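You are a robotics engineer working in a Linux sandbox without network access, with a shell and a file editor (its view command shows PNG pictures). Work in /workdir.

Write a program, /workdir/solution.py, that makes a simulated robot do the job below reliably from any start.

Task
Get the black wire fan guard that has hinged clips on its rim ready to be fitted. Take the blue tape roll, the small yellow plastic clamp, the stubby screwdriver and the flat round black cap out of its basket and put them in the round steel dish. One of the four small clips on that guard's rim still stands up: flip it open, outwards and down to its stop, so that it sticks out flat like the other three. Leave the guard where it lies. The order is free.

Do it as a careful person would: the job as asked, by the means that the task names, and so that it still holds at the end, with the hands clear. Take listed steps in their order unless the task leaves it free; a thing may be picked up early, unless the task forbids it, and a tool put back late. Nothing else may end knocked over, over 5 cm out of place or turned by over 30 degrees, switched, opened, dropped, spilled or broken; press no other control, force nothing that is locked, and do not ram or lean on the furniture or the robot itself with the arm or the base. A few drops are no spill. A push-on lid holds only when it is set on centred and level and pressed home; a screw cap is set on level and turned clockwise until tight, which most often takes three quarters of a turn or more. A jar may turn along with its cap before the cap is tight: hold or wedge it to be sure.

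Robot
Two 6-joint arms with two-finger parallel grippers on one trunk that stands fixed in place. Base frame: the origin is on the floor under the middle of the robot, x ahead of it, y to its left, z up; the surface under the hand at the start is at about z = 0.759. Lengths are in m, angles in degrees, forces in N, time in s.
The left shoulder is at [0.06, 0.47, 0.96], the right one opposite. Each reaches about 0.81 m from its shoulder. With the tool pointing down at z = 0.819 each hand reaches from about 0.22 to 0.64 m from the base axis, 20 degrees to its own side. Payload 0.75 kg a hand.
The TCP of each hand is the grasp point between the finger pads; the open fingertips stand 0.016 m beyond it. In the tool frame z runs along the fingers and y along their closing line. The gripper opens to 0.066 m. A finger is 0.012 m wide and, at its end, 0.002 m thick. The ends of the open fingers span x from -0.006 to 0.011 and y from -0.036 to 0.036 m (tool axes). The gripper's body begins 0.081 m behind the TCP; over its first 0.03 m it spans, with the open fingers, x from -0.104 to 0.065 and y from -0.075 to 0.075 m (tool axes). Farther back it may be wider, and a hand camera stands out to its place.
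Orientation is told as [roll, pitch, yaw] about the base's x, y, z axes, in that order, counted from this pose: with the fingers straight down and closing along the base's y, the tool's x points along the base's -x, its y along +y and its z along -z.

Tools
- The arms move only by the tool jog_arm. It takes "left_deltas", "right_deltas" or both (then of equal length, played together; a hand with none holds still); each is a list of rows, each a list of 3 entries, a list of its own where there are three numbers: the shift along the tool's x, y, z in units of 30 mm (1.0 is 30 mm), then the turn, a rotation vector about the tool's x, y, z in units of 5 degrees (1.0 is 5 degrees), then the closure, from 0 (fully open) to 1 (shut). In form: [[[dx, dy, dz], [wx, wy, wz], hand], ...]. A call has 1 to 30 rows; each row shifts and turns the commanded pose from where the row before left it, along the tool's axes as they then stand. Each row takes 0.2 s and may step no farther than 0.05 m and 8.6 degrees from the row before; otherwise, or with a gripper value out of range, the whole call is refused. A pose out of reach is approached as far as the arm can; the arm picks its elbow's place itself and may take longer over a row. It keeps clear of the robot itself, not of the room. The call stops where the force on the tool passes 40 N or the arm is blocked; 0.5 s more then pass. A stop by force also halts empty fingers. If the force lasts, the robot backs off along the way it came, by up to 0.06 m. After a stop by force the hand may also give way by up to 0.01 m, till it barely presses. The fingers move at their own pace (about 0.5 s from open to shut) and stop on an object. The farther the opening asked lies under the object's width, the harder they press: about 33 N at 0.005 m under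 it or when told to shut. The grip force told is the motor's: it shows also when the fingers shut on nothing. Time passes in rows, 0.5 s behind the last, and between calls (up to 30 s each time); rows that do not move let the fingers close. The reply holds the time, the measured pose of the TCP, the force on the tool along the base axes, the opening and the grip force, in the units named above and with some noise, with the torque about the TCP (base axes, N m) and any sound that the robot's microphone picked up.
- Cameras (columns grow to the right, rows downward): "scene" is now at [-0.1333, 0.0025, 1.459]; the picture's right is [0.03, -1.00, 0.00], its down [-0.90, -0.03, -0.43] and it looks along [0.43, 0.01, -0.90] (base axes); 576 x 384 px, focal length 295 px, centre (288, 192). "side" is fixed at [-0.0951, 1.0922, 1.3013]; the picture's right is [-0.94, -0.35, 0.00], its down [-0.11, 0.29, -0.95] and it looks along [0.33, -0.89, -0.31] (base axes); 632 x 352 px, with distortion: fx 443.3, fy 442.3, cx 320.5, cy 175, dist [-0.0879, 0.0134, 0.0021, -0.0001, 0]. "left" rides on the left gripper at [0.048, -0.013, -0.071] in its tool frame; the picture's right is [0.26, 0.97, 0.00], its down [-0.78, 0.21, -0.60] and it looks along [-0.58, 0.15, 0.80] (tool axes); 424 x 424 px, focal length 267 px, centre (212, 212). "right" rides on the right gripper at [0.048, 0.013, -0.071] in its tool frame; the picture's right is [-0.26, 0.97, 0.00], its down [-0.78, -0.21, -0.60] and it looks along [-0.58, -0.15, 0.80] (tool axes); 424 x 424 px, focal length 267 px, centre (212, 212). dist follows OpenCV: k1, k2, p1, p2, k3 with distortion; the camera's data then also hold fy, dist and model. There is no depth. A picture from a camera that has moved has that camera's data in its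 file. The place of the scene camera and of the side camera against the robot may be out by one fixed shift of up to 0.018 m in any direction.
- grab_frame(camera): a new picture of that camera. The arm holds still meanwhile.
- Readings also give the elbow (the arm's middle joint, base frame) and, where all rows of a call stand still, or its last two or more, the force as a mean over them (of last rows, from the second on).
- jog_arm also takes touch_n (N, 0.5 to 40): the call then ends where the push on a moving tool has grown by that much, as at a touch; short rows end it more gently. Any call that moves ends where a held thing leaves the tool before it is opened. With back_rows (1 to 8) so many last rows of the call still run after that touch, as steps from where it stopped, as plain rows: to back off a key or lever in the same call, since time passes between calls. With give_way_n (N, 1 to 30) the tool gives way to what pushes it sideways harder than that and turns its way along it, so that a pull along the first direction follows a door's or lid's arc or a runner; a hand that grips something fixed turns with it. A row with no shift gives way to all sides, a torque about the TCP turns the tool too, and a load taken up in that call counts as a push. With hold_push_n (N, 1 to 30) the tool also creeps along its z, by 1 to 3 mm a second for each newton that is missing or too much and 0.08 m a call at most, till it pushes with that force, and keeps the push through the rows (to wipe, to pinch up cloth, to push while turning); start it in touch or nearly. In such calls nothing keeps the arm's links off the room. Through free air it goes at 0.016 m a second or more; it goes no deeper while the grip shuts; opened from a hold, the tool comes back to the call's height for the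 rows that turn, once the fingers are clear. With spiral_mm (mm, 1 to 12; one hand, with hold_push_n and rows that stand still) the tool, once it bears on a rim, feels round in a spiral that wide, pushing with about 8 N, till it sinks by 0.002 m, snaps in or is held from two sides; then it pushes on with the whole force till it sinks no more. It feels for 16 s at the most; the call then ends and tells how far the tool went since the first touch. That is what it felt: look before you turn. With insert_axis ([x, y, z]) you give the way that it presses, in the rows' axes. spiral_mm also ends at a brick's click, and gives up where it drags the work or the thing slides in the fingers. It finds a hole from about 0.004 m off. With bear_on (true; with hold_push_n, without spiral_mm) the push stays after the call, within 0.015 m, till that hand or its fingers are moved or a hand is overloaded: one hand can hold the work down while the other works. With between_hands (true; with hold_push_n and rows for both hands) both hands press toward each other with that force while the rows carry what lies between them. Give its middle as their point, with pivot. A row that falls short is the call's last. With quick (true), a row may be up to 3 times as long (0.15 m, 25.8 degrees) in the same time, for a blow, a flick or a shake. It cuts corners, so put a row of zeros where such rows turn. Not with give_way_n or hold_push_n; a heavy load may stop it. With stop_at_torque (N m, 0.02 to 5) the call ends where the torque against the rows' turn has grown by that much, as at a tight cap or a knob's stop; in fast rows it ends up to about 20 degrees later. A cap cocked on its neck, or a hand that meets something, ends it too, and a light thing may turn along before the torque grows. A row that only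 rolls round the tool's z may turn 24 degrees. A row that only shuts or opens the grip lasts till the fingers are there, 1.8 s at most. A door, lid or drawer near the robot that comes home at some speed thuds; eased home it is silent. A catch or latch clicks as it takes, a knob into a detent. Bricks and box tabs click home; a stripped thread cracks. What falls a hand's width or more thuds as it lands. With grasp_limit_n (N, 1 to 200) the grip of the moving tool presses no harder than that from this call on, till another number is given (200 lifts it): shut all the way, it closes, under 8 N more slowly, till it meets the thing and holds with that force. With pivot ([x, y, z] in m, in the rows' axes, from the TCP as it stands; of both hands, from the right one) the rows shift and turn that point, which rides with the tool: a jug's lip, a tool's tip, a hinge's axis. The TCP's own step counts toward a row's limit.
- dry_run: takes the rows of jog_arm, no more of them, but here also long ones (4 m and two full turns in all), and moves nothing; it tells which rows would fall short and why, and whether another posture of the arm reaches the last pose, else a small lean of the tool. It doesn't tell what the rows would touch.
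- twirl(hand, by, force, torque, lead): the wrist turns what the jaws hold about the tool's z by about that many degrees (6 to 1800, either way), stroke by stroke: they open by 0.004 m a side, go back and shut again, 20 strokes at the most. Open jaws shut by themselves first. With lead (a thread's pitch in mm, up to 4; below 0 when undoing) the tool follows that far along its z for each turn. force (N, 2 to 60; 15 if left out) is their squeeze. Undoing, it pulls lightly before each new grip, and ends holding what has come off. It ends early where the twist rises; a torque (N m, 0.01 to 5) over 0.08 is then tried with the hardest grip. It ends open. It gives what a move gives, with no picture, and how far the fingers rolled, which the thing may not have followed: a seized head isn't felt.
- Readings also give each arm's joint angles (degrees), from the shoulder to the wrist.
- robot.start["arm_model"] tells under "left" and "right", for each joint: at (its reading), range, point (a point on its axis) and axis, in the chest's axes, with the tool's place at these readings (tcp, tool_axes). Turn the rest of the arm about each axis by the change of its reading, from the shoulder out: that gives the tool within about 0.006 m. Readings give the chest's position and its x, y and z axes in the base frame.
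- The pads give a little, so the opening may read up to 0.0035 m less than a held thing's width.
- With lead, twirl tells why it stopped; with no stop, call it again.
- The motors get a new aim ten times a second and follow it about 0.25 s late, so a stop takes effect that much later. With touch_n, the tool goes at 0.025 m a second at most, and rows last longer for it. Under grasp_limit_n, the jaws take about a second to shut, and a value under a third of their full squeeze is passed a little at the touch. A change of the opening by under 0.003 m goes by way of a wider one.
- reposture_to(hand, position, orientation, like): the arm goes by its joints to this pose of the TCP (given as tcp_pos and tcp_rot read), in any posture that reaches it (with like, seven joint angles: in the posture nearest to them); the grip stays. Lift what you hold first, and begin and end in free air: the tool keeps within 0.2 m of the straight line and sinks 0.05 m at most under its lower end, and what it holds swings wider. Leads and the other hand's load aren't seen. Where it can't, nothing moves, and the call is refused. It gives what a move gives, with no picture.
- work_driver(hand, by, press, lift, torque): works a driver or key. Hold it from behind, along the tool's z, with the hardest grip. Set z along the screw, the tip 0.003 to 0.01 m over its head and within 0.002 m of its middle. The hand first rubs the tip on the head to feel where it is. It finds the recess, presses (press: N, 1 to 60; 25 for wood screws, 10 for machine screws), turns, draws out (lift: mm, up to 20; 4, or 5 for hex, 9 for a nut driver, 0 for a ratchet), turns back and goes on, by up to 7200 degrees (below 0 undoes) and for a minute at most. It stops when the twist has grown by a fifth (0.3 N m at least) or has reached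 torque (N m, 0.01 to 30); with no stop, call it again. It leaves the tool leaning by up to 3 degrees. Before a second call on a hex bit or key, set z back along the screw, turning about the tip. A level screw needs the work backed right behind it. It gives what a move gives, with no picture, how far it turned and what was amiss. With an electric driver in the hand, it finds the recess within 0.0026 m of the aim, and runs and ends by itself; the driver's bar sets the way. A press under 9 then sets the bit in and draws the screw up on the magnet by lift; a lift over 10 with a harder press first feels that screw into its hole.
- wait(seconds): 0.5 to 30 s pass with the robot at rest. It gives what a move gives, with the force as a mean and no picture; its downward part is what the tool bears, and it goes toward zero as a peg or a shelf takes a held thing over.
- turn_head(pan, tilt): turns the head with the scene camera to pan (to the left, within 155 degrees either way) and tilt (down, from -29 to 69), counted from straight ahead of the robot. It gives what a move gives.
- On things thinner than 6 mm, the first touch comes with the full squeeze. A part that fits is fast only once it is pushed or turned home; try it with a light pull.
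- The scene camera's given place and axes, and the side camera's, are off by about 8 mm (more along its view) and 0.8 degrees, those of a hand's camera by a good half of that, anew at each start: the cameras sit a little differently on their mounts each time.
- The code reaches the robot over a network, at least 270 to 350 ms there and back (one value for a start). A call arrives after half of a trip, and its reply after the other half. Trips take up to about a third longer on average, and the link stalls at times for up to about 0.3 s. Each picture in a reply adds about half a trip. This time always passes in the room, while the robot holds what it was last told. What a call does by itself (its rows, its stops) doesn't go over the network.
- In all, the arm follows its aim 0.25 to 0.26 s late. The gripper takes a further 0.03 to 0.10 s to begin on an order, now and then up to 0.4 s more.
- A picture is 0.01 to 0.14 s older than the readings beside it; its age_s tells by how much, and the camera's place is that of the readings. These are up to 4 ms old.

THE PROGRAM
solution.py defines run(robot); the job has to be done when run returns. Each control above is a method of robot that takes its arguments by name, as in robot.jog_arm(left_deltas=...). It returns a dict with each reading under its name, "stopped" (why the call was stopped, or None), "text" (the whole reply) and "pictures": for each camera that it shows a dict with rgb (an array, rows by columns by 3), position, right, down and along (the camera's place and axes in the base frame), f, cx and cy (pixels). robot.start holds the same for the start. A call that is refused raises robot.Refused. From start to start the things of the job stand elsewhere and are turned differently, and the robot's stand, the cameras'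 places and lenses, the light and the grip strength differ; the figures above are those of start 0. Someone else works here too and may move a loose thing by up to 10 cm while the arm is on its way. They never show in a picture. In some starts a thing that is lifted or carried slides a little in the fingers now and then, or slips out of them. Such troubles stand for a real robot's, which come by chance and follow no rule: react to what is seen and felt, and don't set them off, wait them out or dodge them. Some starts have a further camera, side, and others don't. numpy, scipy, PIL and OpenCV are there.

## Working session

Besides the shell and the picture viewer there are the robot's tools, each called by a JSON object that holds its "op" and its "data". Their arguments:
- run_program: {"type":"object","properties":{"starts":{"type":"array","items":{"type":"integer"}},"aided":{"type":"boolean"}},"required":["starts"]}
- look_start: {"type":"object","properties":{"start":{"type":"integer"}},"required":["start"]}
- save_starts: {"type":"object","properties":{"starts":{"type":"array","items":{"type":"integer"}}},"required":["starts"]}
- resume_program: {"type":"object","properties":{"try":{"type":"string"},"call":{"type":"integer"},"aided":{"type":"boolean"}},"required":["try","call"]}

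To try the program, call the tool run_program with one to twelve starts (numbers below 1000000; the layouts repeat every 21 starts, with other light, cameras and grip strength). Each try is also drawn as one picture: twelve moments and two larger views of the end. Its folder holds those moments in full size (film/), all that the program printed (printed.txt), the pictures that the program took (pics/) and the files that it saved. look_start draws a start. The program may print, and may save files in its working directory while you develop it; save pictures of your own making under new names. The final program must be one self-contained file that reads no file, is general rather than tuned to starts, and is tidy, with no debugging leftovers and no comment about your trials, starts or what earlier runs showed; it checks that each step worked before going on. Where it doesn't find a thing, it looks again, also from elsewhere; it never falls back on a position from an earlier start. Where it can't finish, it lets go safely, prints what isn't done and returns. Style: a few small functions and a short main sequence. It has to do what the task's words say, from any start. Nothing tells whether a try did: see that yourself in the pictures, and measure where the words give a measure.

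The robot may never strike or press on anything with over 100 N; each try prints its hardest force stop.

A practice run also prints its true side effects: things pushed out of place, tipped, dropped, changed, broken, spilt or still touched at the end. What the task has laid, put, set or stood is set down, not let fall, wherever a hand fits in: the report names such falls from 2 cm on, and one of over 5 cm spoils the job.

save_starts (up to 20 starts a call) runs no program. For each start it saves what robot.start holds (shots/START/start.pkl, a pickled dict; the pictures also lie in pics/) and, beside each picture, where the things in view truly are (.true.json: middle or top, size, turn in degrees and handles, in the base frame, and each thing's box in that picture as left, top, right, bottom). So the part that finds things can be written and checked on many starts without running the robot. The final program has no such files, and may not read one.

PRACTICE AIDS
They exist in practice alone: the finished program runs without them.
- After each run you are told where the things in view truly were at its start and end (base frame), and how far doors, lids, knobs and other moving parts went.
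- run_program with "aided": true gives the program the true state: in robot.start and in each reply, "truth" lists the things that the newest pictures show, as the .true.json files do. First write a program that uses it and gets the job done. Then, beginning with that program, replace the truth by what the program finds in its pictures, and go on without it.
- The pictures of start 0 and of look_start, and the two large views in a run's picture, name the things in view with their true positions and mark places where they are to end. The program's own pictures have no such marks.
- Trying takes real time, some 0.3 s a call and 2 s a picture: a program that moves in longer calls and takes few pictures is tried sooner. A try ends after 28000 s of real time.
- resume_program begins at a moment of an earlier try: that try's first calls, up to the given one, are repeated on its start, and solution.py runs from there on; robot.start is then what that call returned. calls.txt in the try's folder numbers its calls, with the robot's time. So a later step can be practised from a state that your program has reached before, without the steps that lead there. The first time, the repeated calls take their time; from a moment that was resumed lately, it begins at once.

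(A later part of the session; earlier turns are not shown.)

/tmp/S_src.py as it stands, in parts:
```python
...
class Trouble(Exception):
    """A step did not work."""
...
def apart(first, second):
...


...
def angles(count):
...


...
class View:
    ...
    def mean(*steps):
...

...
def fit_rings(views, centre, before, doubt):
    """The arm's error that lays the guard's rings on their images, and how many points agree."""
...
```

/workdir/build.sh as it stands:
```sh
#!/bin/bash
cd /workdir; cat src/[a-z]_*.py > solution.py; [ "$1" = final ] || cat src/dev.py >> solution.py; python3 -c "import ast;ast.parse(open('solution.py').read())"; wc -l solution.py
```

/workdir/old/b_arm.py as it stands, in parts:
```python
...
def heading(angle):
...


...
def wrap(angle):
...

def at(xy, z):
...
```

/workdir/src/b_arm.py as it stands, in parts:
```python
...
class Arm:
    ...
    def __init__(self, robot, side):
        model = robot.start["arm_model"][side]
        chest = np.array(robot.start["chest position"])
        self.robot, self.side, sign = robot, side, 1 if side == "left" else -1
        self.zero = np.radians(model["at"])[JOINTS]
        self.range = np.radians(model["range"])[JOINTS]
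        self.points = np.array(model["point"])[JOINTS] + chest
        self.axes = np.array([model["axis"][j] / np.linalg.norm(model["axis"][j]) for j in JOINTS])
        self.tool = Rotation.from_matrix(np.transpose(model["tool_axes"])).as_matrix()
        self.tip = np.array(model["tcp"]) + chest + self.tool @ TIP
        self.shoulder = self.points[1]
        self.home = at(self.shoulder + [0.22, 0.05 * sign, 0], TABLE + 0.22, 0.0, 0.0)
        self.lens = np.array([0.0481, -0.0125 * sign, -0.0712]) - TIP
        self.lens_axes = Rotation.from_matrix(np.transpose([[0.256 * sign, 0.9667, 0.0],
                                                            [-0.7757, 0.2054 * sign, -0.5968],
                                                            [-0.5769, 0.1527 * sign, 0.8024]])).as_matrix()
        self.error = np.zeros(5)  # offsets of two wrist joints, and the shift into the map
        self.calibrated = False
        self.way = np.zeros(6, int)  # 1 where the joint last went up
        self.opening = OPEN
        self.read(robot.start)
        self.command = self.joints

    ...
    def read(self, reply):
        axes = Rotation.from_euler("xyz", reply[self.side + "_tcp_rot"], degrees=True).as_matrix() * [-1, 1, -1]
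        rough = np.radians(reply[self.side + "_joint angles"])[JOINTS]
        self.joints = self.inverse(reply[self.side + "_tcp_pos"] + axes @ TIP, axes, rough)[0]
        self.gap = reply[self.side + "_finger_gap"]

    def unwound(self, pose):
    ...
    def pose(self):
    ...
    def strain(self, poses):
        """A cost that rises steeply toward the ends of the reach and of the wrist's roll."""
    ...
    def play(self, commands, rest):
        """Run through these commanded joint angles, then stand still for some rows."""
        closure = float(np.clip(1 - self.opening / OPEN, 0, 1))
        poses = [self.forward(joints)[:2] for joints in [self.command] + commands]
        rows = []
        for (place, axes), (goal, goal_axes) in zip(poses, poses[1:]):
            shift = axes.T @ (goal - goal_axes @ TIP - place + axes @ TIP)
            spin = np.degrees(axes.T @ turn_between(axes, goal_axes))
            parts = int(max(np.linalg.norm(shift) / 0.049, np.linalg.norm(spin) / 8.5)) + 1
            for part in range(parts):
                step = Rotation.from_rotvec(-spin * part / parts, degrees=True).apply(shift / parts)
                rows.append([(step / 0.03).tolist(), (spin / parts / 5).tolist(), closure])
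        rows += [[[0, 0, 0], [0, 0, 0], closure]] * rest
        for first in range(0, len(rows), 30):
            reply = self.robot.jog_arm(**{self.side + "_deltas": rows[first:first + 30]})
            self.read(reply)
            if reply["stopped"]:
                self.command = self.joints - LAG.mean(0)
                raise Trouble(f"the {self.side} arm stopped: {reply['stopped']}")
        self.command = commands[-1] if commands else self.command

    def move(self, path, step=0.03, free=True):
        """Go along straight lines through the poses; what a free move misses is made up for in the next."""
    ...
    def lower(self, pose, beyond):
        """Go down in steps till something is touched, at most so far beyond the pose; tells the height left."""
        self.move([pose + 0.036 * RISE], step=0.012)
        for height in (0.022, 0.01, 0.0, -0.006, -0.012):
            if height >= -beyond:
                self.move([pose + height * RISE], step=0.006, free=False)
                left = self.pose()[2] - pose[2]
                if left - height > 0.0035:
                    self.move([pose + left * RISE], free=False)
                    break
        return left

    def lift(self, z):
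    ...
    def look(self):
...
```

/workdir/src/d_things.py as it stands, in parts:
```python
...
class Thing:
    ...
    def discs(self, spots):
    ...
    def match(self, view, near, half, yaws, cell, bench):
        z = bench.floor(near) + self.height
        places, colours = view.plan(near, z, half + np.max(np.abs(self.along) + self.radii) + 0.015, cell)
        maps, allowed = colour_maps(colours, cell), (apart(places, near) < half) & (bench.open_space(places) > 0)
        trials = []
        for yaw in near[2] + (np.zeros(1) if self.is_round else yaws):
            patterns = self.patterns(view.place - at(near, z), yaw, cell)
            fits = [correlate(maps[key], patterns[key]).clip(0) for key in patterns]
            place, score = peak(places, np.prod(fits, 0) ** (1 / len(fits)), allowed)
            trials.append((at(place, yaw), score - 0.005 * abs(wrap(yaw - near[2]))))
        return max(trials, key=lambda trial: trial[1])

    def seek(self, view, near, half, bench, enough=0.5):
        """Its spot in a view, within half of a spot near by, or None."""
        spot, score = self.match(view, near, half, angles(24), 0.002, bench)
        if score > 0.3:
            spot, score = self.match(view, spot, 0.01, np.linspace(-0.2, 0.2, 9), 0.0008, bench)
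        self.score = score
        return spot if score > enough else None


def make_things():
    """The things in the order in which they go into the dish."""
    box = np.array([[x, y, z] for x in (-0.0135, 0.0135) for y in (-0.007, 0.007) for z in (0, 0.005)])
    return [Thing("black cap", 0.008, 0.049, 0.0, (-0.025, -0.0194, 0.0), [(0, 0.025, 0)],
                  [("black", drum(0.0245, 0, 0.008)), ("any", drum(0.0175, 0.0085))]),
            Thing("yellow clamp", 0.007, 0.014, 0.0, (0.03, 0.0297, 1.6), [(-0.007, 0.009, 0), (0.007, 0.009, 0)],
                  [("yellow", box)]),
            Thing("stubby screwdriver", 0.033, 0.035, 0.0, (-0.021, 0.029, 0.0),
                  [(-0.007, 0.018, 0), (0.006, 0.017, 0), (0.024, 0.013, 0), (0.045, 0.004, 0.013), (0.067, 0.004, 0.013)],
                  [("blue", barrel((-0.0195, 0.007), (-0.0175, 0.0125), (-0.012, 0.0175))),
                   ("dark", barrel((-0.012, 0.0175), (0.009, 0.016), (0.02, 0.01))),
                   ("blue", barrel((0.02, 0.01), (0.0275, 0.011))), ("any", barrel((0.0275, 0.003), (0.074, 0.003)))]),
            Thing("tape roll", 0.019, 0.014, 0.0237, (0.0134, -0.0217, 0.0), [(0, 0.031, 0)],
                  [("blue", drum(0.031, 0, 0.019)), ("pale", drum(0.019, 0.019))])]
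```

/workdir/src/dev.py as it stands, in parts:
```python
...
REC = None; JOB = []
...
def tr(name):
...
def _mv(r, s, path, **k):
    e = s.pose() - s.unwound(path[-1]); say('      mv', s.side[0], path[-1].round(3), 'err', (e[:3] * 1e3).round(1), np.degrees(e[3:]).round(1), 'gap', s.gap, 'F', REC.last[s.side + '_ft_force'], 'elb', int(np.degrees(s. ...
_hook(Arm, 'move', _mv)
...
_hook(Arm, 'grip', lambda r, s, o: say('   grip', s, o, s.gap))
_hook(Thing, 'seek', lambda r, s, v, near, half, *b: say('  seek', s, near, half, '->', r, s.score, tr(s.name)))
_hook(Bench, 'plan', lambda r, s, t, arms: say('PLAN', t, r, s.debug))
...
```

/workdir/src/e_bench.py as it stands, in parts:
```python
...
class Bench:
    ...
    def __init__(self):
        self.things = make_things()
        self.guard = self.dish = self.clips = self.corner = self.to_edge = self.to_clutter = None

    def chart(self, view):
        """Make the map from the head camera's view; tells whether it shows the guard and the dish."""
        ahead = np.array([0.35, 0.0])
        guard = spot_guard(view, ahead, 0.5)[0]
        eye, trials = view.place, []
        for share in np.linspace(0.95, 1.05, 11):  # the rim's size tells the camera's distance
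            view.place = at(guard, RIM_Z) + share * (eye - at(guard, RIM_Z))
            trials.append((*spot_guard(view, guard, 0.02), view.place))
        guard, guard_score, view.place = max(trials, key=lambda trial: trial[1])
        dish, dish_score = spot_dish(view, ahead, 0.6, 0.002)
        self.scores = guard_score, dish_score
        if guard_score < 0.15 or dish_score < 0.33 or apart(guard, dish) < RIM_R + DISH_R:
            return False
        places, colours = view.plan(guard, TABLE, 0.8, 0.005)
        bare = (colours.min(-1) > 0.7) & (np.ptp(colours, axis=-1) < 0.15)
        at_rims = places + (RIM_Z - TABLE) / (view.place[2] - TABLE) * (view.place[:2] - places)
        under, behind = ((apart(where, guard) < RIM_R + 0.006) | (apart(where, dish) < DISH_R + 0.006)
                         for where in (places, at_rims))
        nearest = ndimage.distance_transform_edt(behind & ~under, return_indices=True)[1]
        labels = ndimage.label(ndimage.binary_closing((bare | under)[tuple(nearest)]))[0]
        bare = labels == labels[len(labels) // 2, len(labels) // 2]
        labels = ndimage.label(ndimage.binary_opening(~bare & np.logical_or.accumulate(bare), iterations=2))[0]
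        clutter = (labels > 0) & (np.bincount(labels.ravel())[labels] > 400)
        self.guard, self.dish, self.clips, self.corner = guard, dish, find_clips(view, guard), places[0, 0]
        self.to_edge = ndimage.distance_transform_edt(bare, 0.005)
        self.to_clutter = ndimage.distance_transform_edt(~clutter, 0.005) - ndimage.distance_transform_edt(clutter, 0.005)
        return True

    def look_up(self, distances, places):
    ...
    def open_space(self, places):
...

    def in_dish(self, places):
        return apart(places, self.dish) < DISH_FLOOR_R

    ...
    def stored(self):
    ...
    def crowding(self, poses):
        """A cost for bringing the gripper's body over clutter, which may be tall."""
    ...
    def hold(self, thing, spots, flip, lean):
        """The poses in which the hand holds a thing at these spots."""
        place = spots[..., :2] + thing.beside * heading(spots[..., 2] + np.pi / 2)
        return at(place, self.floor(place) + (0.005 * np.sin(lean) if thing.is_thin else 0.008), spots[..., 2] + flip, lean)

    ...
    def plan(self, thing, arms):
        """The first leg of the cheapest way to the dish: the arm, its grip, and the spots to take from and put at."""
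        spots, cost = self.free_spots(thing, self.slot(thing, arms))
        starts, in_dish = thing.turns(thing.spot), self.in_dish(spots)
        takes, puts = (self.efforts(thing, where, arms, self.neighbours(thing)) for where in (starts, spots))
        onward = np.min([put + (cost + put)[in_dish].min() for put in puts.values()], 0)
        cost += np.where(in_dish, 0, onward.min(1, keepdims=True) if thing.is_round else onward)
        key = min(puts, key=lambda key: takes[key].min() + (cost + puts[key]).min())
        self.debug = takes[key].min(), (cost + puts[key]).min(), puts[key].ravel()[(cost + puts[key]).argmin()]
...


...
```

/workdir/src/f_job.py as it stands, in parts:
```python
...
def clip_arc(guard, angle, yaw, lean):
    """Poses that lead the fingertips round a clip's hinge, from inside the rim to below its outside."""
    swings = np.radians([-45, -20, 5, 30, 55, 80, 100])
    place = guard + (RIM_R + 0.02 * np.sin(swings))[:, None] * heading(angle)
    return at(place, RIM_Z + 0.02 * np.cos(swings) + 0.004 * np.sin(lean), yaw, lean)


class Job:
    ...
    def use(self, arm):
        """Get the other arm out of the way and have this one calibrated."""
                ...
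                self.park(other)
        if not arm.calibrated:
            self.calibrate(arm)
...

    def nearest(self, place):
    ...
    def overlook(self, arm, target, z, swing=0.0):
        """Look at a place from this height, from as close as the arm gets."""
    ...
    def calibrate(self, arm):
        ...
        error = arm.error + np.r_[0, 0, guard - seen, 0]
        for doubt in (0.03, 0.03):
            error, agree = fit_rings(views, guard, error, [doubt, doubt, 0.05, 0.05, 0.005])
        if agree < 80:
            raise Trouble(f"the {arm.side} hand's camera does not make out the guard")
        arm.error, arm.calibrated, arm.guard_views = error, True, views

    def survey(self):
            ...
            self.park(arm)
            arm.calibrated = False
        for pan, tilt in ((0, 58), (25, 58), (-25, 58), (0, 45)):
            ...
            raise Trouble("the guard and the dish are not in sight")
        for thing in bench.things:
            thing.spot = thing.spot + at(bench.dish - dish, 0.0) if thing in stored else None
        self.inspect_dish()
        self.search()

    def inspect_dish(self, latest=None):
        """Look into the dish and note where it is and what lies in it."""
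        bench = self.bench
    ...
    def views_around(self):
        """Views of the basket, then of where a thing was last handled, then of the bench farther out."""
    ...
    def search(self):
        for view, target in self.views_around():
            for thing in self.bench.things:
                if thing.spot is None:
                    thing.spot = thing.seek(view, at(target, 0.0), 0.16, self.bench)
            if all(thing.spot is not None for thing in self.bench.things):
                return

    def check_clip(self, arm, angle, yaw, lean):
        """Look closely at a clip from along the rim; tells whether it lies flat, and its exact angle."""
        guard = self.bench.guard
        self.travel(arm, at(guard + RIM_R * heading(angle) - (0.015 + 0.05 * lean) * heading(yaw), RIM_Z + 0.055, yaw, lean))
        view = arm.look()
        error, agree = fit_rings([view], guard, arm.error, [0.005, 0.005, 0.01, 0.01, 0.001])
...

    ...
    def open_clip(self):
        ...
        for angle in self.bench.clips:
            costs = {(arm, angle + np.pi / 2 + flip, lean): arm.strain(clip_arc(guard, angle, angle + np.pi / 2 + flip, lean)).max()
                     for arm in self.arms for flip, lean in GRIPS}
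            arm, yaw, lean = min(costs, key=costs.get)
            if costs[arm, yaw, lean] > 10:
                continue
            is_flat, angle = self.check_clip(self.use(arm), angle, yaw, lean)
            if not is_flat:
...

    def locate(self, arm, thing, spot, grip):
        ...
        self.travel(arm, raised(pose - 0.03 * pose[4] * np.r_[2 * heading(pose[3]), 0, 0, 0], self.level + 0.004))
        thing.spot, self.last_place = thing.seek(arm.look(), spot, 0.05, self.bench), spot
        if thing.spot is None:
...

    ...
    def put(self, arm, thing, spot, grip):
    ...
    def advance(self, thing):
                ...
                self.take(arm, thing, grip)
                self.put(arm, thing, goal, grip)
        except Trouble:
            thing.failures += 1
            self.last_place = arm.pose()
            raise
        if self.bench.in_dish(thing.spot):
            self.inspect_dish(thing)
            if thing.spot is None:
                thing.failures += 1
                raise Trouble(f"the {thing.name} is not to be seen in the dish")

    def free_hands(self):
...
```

```bash
cd /workdir && cp -r src old/src_008b && python3 - <<'EOF'
import re
def sub(path, old, new):
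    s=open(path).read(); assert s.count(old)==1,(path,old,s.count(old)); open(path,'w').write(s.replace(old,new))
B='src/b_arm.py'
sub(B,"        self.calibrated = False\n","        self.guard_views = None  # the views that it was calibrated with\n")
sub(B,'''        self.gap = reply[self.side + "_finger_gap"]\n''','''        self.gap, self.push = reply[self.side + "_finger_gap"], reply[self.side + "_ft_force"][2]\n''')
sub(B,"self.command = self.joints - LAG.mean(0)","self.command = self.joints")
sub(B,'''        for height in (0.022, 0.01, 0.0, -0.006, -0.012):
            if height >= -beyond:
                self.move([pose + height * RISE], step=0.006, free=False)
                left = self.pose()[2] - pose[2]
                if left - height > 0.0035:
                    self.move([pose + left * RISE], free=False)
                    break
        return left
''','''        friction = np.inf
        for height in (0.022, 0.01, 0.004, 0.0, -0.004, -0.008, -0.012):
            if height >= -beyond:
                self.move([pose + height * RISE], step=0.006, free=False)
                left, friction = self.pose()[2] - pose[2], min(friction, self.push)
                if left - height > (0.003 if self.push > friction + 2 else 0.006):
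                    self.move([pose + left * RISE], free=False)
                    break
        return left
''')
D='src/d_things.py'
sub(D,"(apart(places, near) < half) & (bench.open_space(places) > 0)","(apart(places, near) < half) & bench.has_room(self, places)")
sub(D,'''    def seek(self, view, near, half, bench, enough=0.5):
        """Its spot in a view, within half of a spot near by, or None."""
        spot, score = self.match(view, near, half, angles(24), 0.002, bench)
        if score > 0.3:
            spot, score = self.match(view, spot, 0.01, np.linspace(-0.2, 0.2, 9), 0.0008, bench)
        self.score = score
        return spot if score > enough else None
''','''    def seek(self, view, near, half, bench):
        """Its most likely spot in a view, within half of a spot near by, and the likeness there."""
        spot, likeness = self.match(view, near, half, angles(24), 0.002, bench)
        if likeness < 0.25:
            return spot, likeness
        return self.match(view, spot, 0.01, np.linspace(-0.2, 0.2, 9), 0.0008, bench)

    def find(self, view, near, half, bench):
        """Its spot in a close view, or None."""
        spot, likeness = self.seek(view, near, half, bench)
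        return spot if likeness > 0.43 else None
''')
sub(D,'''0.035, 0.0, (-0.021, 0.029, 0.0),
                  [(-0.007, 0.018, 0), (0.006, 0.017, 0), (0.024, 0.013, 0), (0.045, 0.004, 0.013), (0.067, 0.004, 0.013)],''',
'''0.035, 0.0, (-0.023, 0.029, 0.0),
                  [(-0.005, 0.018, 0), (0.006, 0.017, 0), (0.02, 0.012, 0), (0.045, 0.004, 0.013), (0.07, 0.004, 0.013)],''')
E='src/e_bench.py'
sub(E,"self.corner = self.to_edge = self.to_clutter = None","self.corner = self.to_edge = self.to_clutter = self.worktop = None\n        self.chance = np.random.default_rng(0)")
sub(E,'''        labels = ndimage.label(ndimage.binary_opening(~bare & np.logical_or.accumulate(bare), iterations=2))[0]
''','''        past_edge = np.logical_or.accumulate(bare)
        labels = ndimage.label(ndimage.binary_opening(~bare & past_edge, iterations=2))[0]
''')
sub(E,'''        self.to_edge = ndimage''','''        self.worktop = ndimage.maximum_filter1d(past_edge, 21) & ~clutter
        self.to_edge = ndimage''')
sub(E,'''    def in_dish(self''','''    def has_room(self, thing, places):
        """Whether a thing can be at these places: on the bench, and not inside a tall thing."""
        room = self.look_up(self.worktop, places)
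        for other in self.things:
            if other is not thing and other.spot is not None and not other.is_thin:
                for centre, radius in zip(other.discs(other.spot), other.radii):
                    room = room & ((apart(places, centre) > radius) | self.in_dish(places))
        return room

    def in_dish(self''')
sub(E,"(0.005 * np.sin(lean) if thing.is_thin else 0.008)","0.005 * np.sin(lean) + 0.004 * (not thing.is_thin)")
sub(E,'''        onward = np.min(''','''        takes = {key: take + thing.failures * self.chance.random(len(take)) for key, take in takes.items()}  # vary retries
        onward = np.min(''')
F='src/f_job.py'
sub(F,'''    swings = np.radians([-45, -20, 5, 30, 55, 80, 100])
    place = guard + (RIM_R + 0.02 * np.sin(swings))[:, None] * heading(angle)
    return at(place, RIM_Z + 0.02 * np.cos(swings) + 0.004 * np.sin(lean), yaw, lean)
''','''    up, outward = np.vstack([0.02 * heading(np.radians([-45, -20, 5, 30, 55, 80])), [-0.009, 0.02]]).T
    return at(guard + (RIM_R + outward)[:, None] * heading(angle), RIM_Z + up + 0.004 * np.sin(lean), yaw, lean)


def clip_outlook(guard, angle, yaw, lean):
    """A pose from which the camera sees a clip from along the rim and a little inside it."""
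    yaw = yaw + 0.35 * wrap(angle - yaw)
    return at(guard + RIM_R * heading(angle) - (0.015 + 0.05 * lean) * heading(yaw), RIM_Z + 0.055, yaw, lean)
''')
sub(F,"        if not arm.calibrated:","        if arm.guard_views is None:")
sub(F,"        for doubt in (0.03, 0.03):\n            error, agree = fit_rings(views, guard, error, [doubt, doubt, 0.05, 0.05, 0.005])","        for _ in range(2):\n            error, agree = fit_rings(views, guard, error, [0.03, 0.03, 0.05, 0.05, 0.005])")
sub(F,"arm.error, arm.calibrated, arm.guard_views = error, True, views","arm.error, arm.guard_views = error, views")
sub(F,"            arm.calibrated = False","            arm.guard_views = None")
sub(F,'''        for thing in bench.things:
            if thing.spot is None:
                thing.spot = thing.seek(view, at(dish, 0.0), DISH_FLOOR_R, bench)
            elif bench.in_dish(thing.spot):
                spot = thing.seek(view, thing.spot, 0.02, bench, 0.4)
                thing.spot = thing.spot if spot is None and thing is not latest else spot
''','''        stored = bench.stored()
        for thing in bench.things:
            if thing.spot is None or thing in stored:
                spot = thing.find(view, at(dish, 0.0), DISH_FLOOR_R, bench)
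                may_be_covered = thing.is_thin and thing is not latest and any(not other.is_thin for other in stored)
                if spot is not None or not may_be_covered:
                    thing.spot = spot
        if any(thing.spot is None for thing in stored) and latest:
            raise Trouble("something that was put in the dish is not to be seen there")
''')
sub(F,'''        for view, target in self.views_around():
            for thing in self.bench.things:
                if thing.spot is None:
                    thing.spot = thing.seek(view, at(target, 0.0), 0.16, self.bench)
            if all(thing.spot is not None for thing in self.bench.things):
                return
''','''        """Look for the things that have no spot; a doubtful find gets a close look."""
        bench = self.bench
        for view, target in self.views_around():
            for thing in [thing for thing in bench.things[::-1] if thing.spot is None]:
                spot, likeness = thing.seek(view, at(target, 0.0), 0.16, bench)
                if likeness > 0.62:
                    thing.spot = spot
                elif likeness > 0.36:
                    thing.spot = thing.find(self.overlook(self.nearest(spot), spot, self.level + 0.01), spot, 0.04, bench)
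            if all(thing.spot is not None for thing in bench.things):
                return
''')
sub(F,'''        """Look closely at a clip from along the rim; tells whether it lies flat, and its exact angle."""''','''        """Look closely at a clip; tells whether it lies flat, and its exact angle."""''')
sub(F,"at(guard + RIM_R * heading(angle) - (0.015 + 0.05 * lean) * heading(yaw), RIM_Z + 0.055, yaw, lean))\n        view","clip_outlook(guard, angle, yaw, lean))\n        view")
sub(F,'''            costs = {(arm, angle + np.pi / 2 + flip, lean): arm.strain(clip_arc(guard, angle, angle + np.pi / 2 + flip, lean)).max()
                     for arm in self.arms for flip, lean in GRIPS}
            arm, yaw, lean = min(costs, key=costs.get)
            if costs[arm, yaw, lean] > 10:
                continue
''','''            ways = [(angle + np.pi / 2 + flip, lean) for flip, lean in GRIPS]
            poses = {way: np.vstack([clip_arc(guard, angle, *way), clip_outlook(guard, angle, *way)]) for way in ways}
            costs = {(arm, *way): (arm.strain(poses[way]) + self.bench.crowding(poses[way])).max()
                     for arm in self.arms for way in ways}
            arm, yaw, lean = min(costs, key=costs.get)
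            if costs[arm, yaw, lean] > 10:
                continue
''')
sub(F,"thing.seek(arm.look(), spot, 0.05, self.bench), spot","thing.find(arm.look(), spot, 0.05, self.bench), spot")
sub(F,'''                self.put(arm, thing, goal, grip)
        except''','''                self.put(arm, thing, goal, grip)
            if self.bench.in_dish(thing.spot):
                self.inspect_dish(thing)
        except''')
sub(F,'''        if self.bench.in_dish(thing.spot):
            self.inspect_dish(thing)
            if thing.spot is None:
                thing.failures += 1
                raise Trouble(f"the {thing.name} is not to be seen in the dish")
''','')
V='src/dev.py'
sub(V,"'->', r, s.score, tr(s.name))","'->', r, tr(s.name))")
sub(V,"'gap', s.gap, 'F',","'gap', s.gap, REC.last[s.side + '_finger_force'], 'F',")
EOF
sed -i 's/gap (\[\\d.\]+) F/gap ([\\d.]+) \\S* ?F/' tools/lowers.py; grep -n "re.match" tools/lowers.py; ./build.sh; export OMP_NUM_THREADS=1; python3 tools/plansim.py plan 0 5 9 11 13 8 18 6 2>&1 | cut -c1-170
```

```text
6:        m=re.match(r'\[(\d+) .*mv (\w) \[(.*?)\] err \[(.*?)\] .*gap ([\d.]+) \S* ?F \((.*?)\) elb (\d+)',l)
1037 solution.py
0 True [0.66 0.62] [0.36 0.23] [ 0.338 -0.155] [ 12. -18.] [-2. -1.] 0.6
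    ck cap l lean 0.0 yaw [-90. -60.] [ 0.335 -0.006] cost [0.2 5.4 0. ] gap 32.1 body 0.085 elbow [93, 66] 0.5
    ck cap r lean 0.0 yaw [60. 75.] dish cost [0.  0.2 0.1] gap 7.4 body 0.085 elbow [56, 92] 0.5
     clamp l lean 0.0 yaw [-45. -92.] [ 0.335 -0.006] cost [0.  5.6 0.1] gap 41.2 body 0.125 elbow [107, 66] 0.7
     clamp r lean 0.0 yaw [88. 43.] dish cost [0.1 0.3 0.1] gap 6.7 body 0.081 elbow [57, 109] 0.7
    driver l lean 0.2 yaw [  0. -60.] [ 0.335 -0.006] cost [0.4 6.7 0.3] gap 21.1 body 0.095 elbow [120, 81] 0.4
    driver r lean 0.0 yaw [120. 120.] dish cost [0.2 1.  0.4] gap 8.3 body 0.127 elbow [57, 104] 0.4
    e roll l lean 0.0 yaw [-45. -60.] [ 0.347 -0.006] cost [0.  5.4 0. ] gap 24.4 body 0.09 elbow [122, 63] 0.4
    e roll r lean 0.0 yaw [75. 45.] dish cost [0.1 0.2 0. ] gap 7.4 body 0.05 elbow [56, 95] 0.4
5 True [0.69 0.54] [0.36 0.18] [ 0.425 -0.105] [-8.  6.] [ 1. -3.] 0.6
    ck cap l lean 0.0 yaw [-90. -75.] [ 0.285 -0.021] cost [ 0.4 19.7  0.1] gap 28.1 body 0.127 elbow [82, 57] 0.4
    ck cap r lean 0.4 yaw [60.  0.] dish cost [ 1.3 12.8  7.7] gap 11.9 body 0.016 elbow [101, 81] 0.3
     clamp l lean 0.0 yaw [-45. -92.] [ 0.31  -0.008] cost [0.  6.2 0.1] gap 18.6 body 0.126 elbow [98, 57] 0.5
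     clamp r lean 0.0 yaw [88. 88.] dish cost [0.1 0.6 0.6] gap 8.7 body 0.047 elbow [67, 84] 0.5
    driver l lean 0.0 yaw [  0. -90.] [ 0.297 -0.008] cost [0.4 8.8 0.1] gap 14.7 body 0.136 elbow [104, 59] 0.3
    driver r lean 0.2 yaw [90. 75.] dish cost [0.4 2.8 2.5] gap 5.7 body 0.025 elbow [83, 81] 0.3
    e roll l lean 0.0 yaw [-45. -75.] [ 0.297 -0.021] cost [0.  9.8 0.1] gap 18.6 body 0.135 elbow [114, 56] 0.3
    e roll r lean 0.0 yaw [60. 90.] dish cost [0.  4.1 2.8] gap 6.1 body 0.025 elbow [73, 76] 0.3
9 True [0.57 0.47] [0.41 0.18] [ 0.471 -0.093] [-6.  0.] [ 3. -5.] 0.6
    ck cap l lean 0.0 yaw [-90. -90.] [ 0.336 -0.009] cost [ 0.3 18.8  0.2] gap 11.9 body 0.144 elbow [70, 53] 0.4
    ck cap r lean 0.4 yaw [60.  0.] dish cost [ 1.3 11.4 10.8] gap 9.1 body 0.011 elbow [91, 67] 0.3
     clamp l lean 0.0 yaw [-45. -92.] [ 0.323 -0.009] cost [0.  6.5 0.1] gap 25.9 body 0.155 elbow [89, 56] 0.5
     clamp r lean 0.0 yaw [ 88. 148.] dish cost [0.1 0.7 0.7] gap 10.7 body 0.043 elbow [63, 71] 0.5
    driver l lean 0.2 yaw [  0. -90.] [ 0.348 -0.022] cost [0.4 7.5 0.4] gap 22.2 body 0.131 elbow [103, 62] 0.3
    driver r lean 0.0 yaw [90. 90.] dish cost [0.1 1.4 0.8] gap 7.8 body 0.035 elbow [62, 53] 0.4
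    e roll l lean 0.0 yaw [ -45. -120.] [ 0.348 -0.022] cost [ 0.  17.3  0.2] gap 14.0 body 0.139 elbow [106, 55] 0.3
    e roll r lean 0.0 yaw [ 60. 150.] dish cost [ 0.  11.5 10.3] gap 4.6 body 0.01 elbow [62, 61] 0.3
11 True [0.66 0.51] [0.41 0.18] [ 0.458 -0.091] [10.  4.] [-0. -1.] 0.5
    ck cap l lean 0.0 yaw [-90. -90.] [ 0.344 -0.002] cost [ 0.2 13.1  0.1] gap 11.9 body 0.145 elbow [70, 57] 0.3
    ck cap r lean 0.4 yaw [60.  0.] dish cost [1.3 5.7 5.1] gap 9.7 body 0.02 elbow [91, 69] 0.3
     clamp l lean 0.0 yaw [-45. -92.] [ 0.344 -0.002] cost [0.  6.2 0.1] gap 21.4 body 0.15 elbow [88, 57] 0.5
     clamp r lean 0.0 yaw [88. 73.] dish cost [0.1 0.4 0.3] gap 7.4 body 0.049 elbow [61, 73] 0.5
    driver l lean 0.0 yaw [  0. -90.] [ 0.344 -0.002] cost [0.4 7.3 0.1] gap 14.3 body 0.145 elbow [94, 56] 0.3
    driver r lean 0.2 yaw [90. 75.] dish cost [0.4 1.1 0.8] gap 5.7 body 0.046 elbow [75, 69] 0.3
    e roll l lean 0.0 yaw [ -45. -105.] [ 0.356 -0.014] cost [0.  7.6 0.1] gap 13.4 body 0.165 elbow [106, 56] 0.3
    e roll r lean 0.0 yaw [60. 90.] dish cost [0.  1.7 1.6] gap 7.5 body 0.03 elbow [63, 63] 0.3
13 True [0.56 0.54] [0.36 0.23] [ 0.429 -0.068] [14. -8.] [-3. -2.] 0.5
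    ck cap l lean 0.0 yaw [-90. -60.] [0.319 0.01 ] cost [ 0.4 17.3  0. ] gap 30.4 body 0.091 elbow [93, 71] 0.4
    ck cap r lean 0.4 yaw [60.  0.] dish cost [ 1.3 10.4  8.2] gap 10.6 body 0.015 elbow [89, 70] 0.3
     clamp l lean 0.0 yaw [-45. -62.] [ 0.344 -0.003] cost [0.  6.2 0. ] gap 21.5 body 0.076 elbow [107, 61] 0.5
     clamp r lean 0.0 yaw [118.  88.] dish cost [0.2 0.5 0.4] gap 7.4 body 0.041 elbow [58, 75] 0.5
    driver l lean 0.4 yaw [  0. -90.] dish cost [1.4 5.  3.8] gap 7.2 body 0.041 elbow [127, 55] 0.3
    e roll l lean 0.0 yaw [-45. -60.] [0.332 0.01 ] cost [ 0.  14.4  0. ] gap 21.6 body 0.103 elbow [122, 68] 0.3
    e roll r lean 0.2 yaw [60. 90.] dish cost [0.3 8.5 5.4] gap 5.7 body 0.021 elbow [72, 77] 0.3
8 True [0.42 0.56] [0.36 0.13] [ 0.374 -0.123] [2. 6.] [-6. -1.] 0.5
    ck cap r lean 0.4 yaw [ 30. -15.] dish cost [3.9 1.6 1.5] gap 7.4 body 0.06 elbow [44, 98] 0.3
     clamp l lean 0.4 yaw [-45. -47.] dish cost [1.3 1.9 1.6] gap 5.8 body 0.093 elbow [109, 56] 0.5
    driver l lean 0.0 yaw [ 0. 60.] [0.341 0.072] cost [ 0.4 11.2  0.4] gap 17.3 body 0.061 elbow [95, 80] 0.3
    driver r lean 0.2 yaw [ 60. 165.] dish cost [0.6 1.9 1.1] gap 4.8 body 0.04 elbow [50, 72] 0.3
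    e roll l lean 0.0 yaw [-45. -60.] [0.329 0.084] cost [0.  9.9 0. ] gap 14.8 body 0.062 elbow [106, 83] 0.2
    e roll r lean 0.2 yaw [90. 45.] dish cost [0.6 0.8 0.3] gap 5.0 body 0.076 elbow [50, 105] 0.2
18 True [0.44 0.6 ] [0.41 0.13] [ 0.358 -0.114] [  0. -20.] [ 0. -2.] 0.6
    ck cap l lean 0.0 yaw [ -90. -135.] [0.421 0.049] cost [ 0.4 12.5  0.3] gap 12.9 body 0.047 elbow [55, 62] 0.4
    ck cap r lean 0.4 yaw [ 60. -45.] dish cost [2.  1.7 1.6] gap 7.4 body 0.102 elbow [49, 90] 0.4
     clamp l lean 0.4 yaw [-45. -77.] dish cost [1.3 1.9 1.6] gap 5.8 body 0.13 elbow [102, 63] 0.5
    driver l lean 0.0 yaw [ 0. 60.] [0.384 0.049] cost [ 0.4 12.9  0.3] gap 19.1 body 0.067 elbow [85, 71] 0.4
    driver r lean 0.4 yaw [ 60. 135.] dish cost [1.3 3.  1.8] gap 5.4 body 0.061 elbow [59, 81] 0.4
    e roll l lean 0.4 yaw [-45. -90.] dish cost [1.3 6.  4.4] gap 3.1 body 0.169 elbow [118, 43] 0.3
6 True [0.65 0.57] [ 0.36 -0.07] [ 0.401 -0.419] [10. -8.] [-1. -3.] 0.6
    ck cap r lean 0.0 yaw [90. 90.] dish cost [0.5 0.6 0.5] gap 7.4 body 0.04 elbow [80, 114] 0.4
     clamp r lean 0.0 yaw [135. -77.] dish cost [0.2 0.5 0.4] gap 7.4 body 0.076 elbow [96, 124] 0.7
    driver r lean 0.0 yaw [-180.   90.] dish cost [0.7 1.1 0.2] gap 5.6 body 0.075 elbow [67, 123] 0.4
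    e roll r lean 0.0 yaw [ 60. -60.] dish cost [0.  1.5 1. ] gap 4.9 body 0.034 elbow [76, 118] 0.3
```

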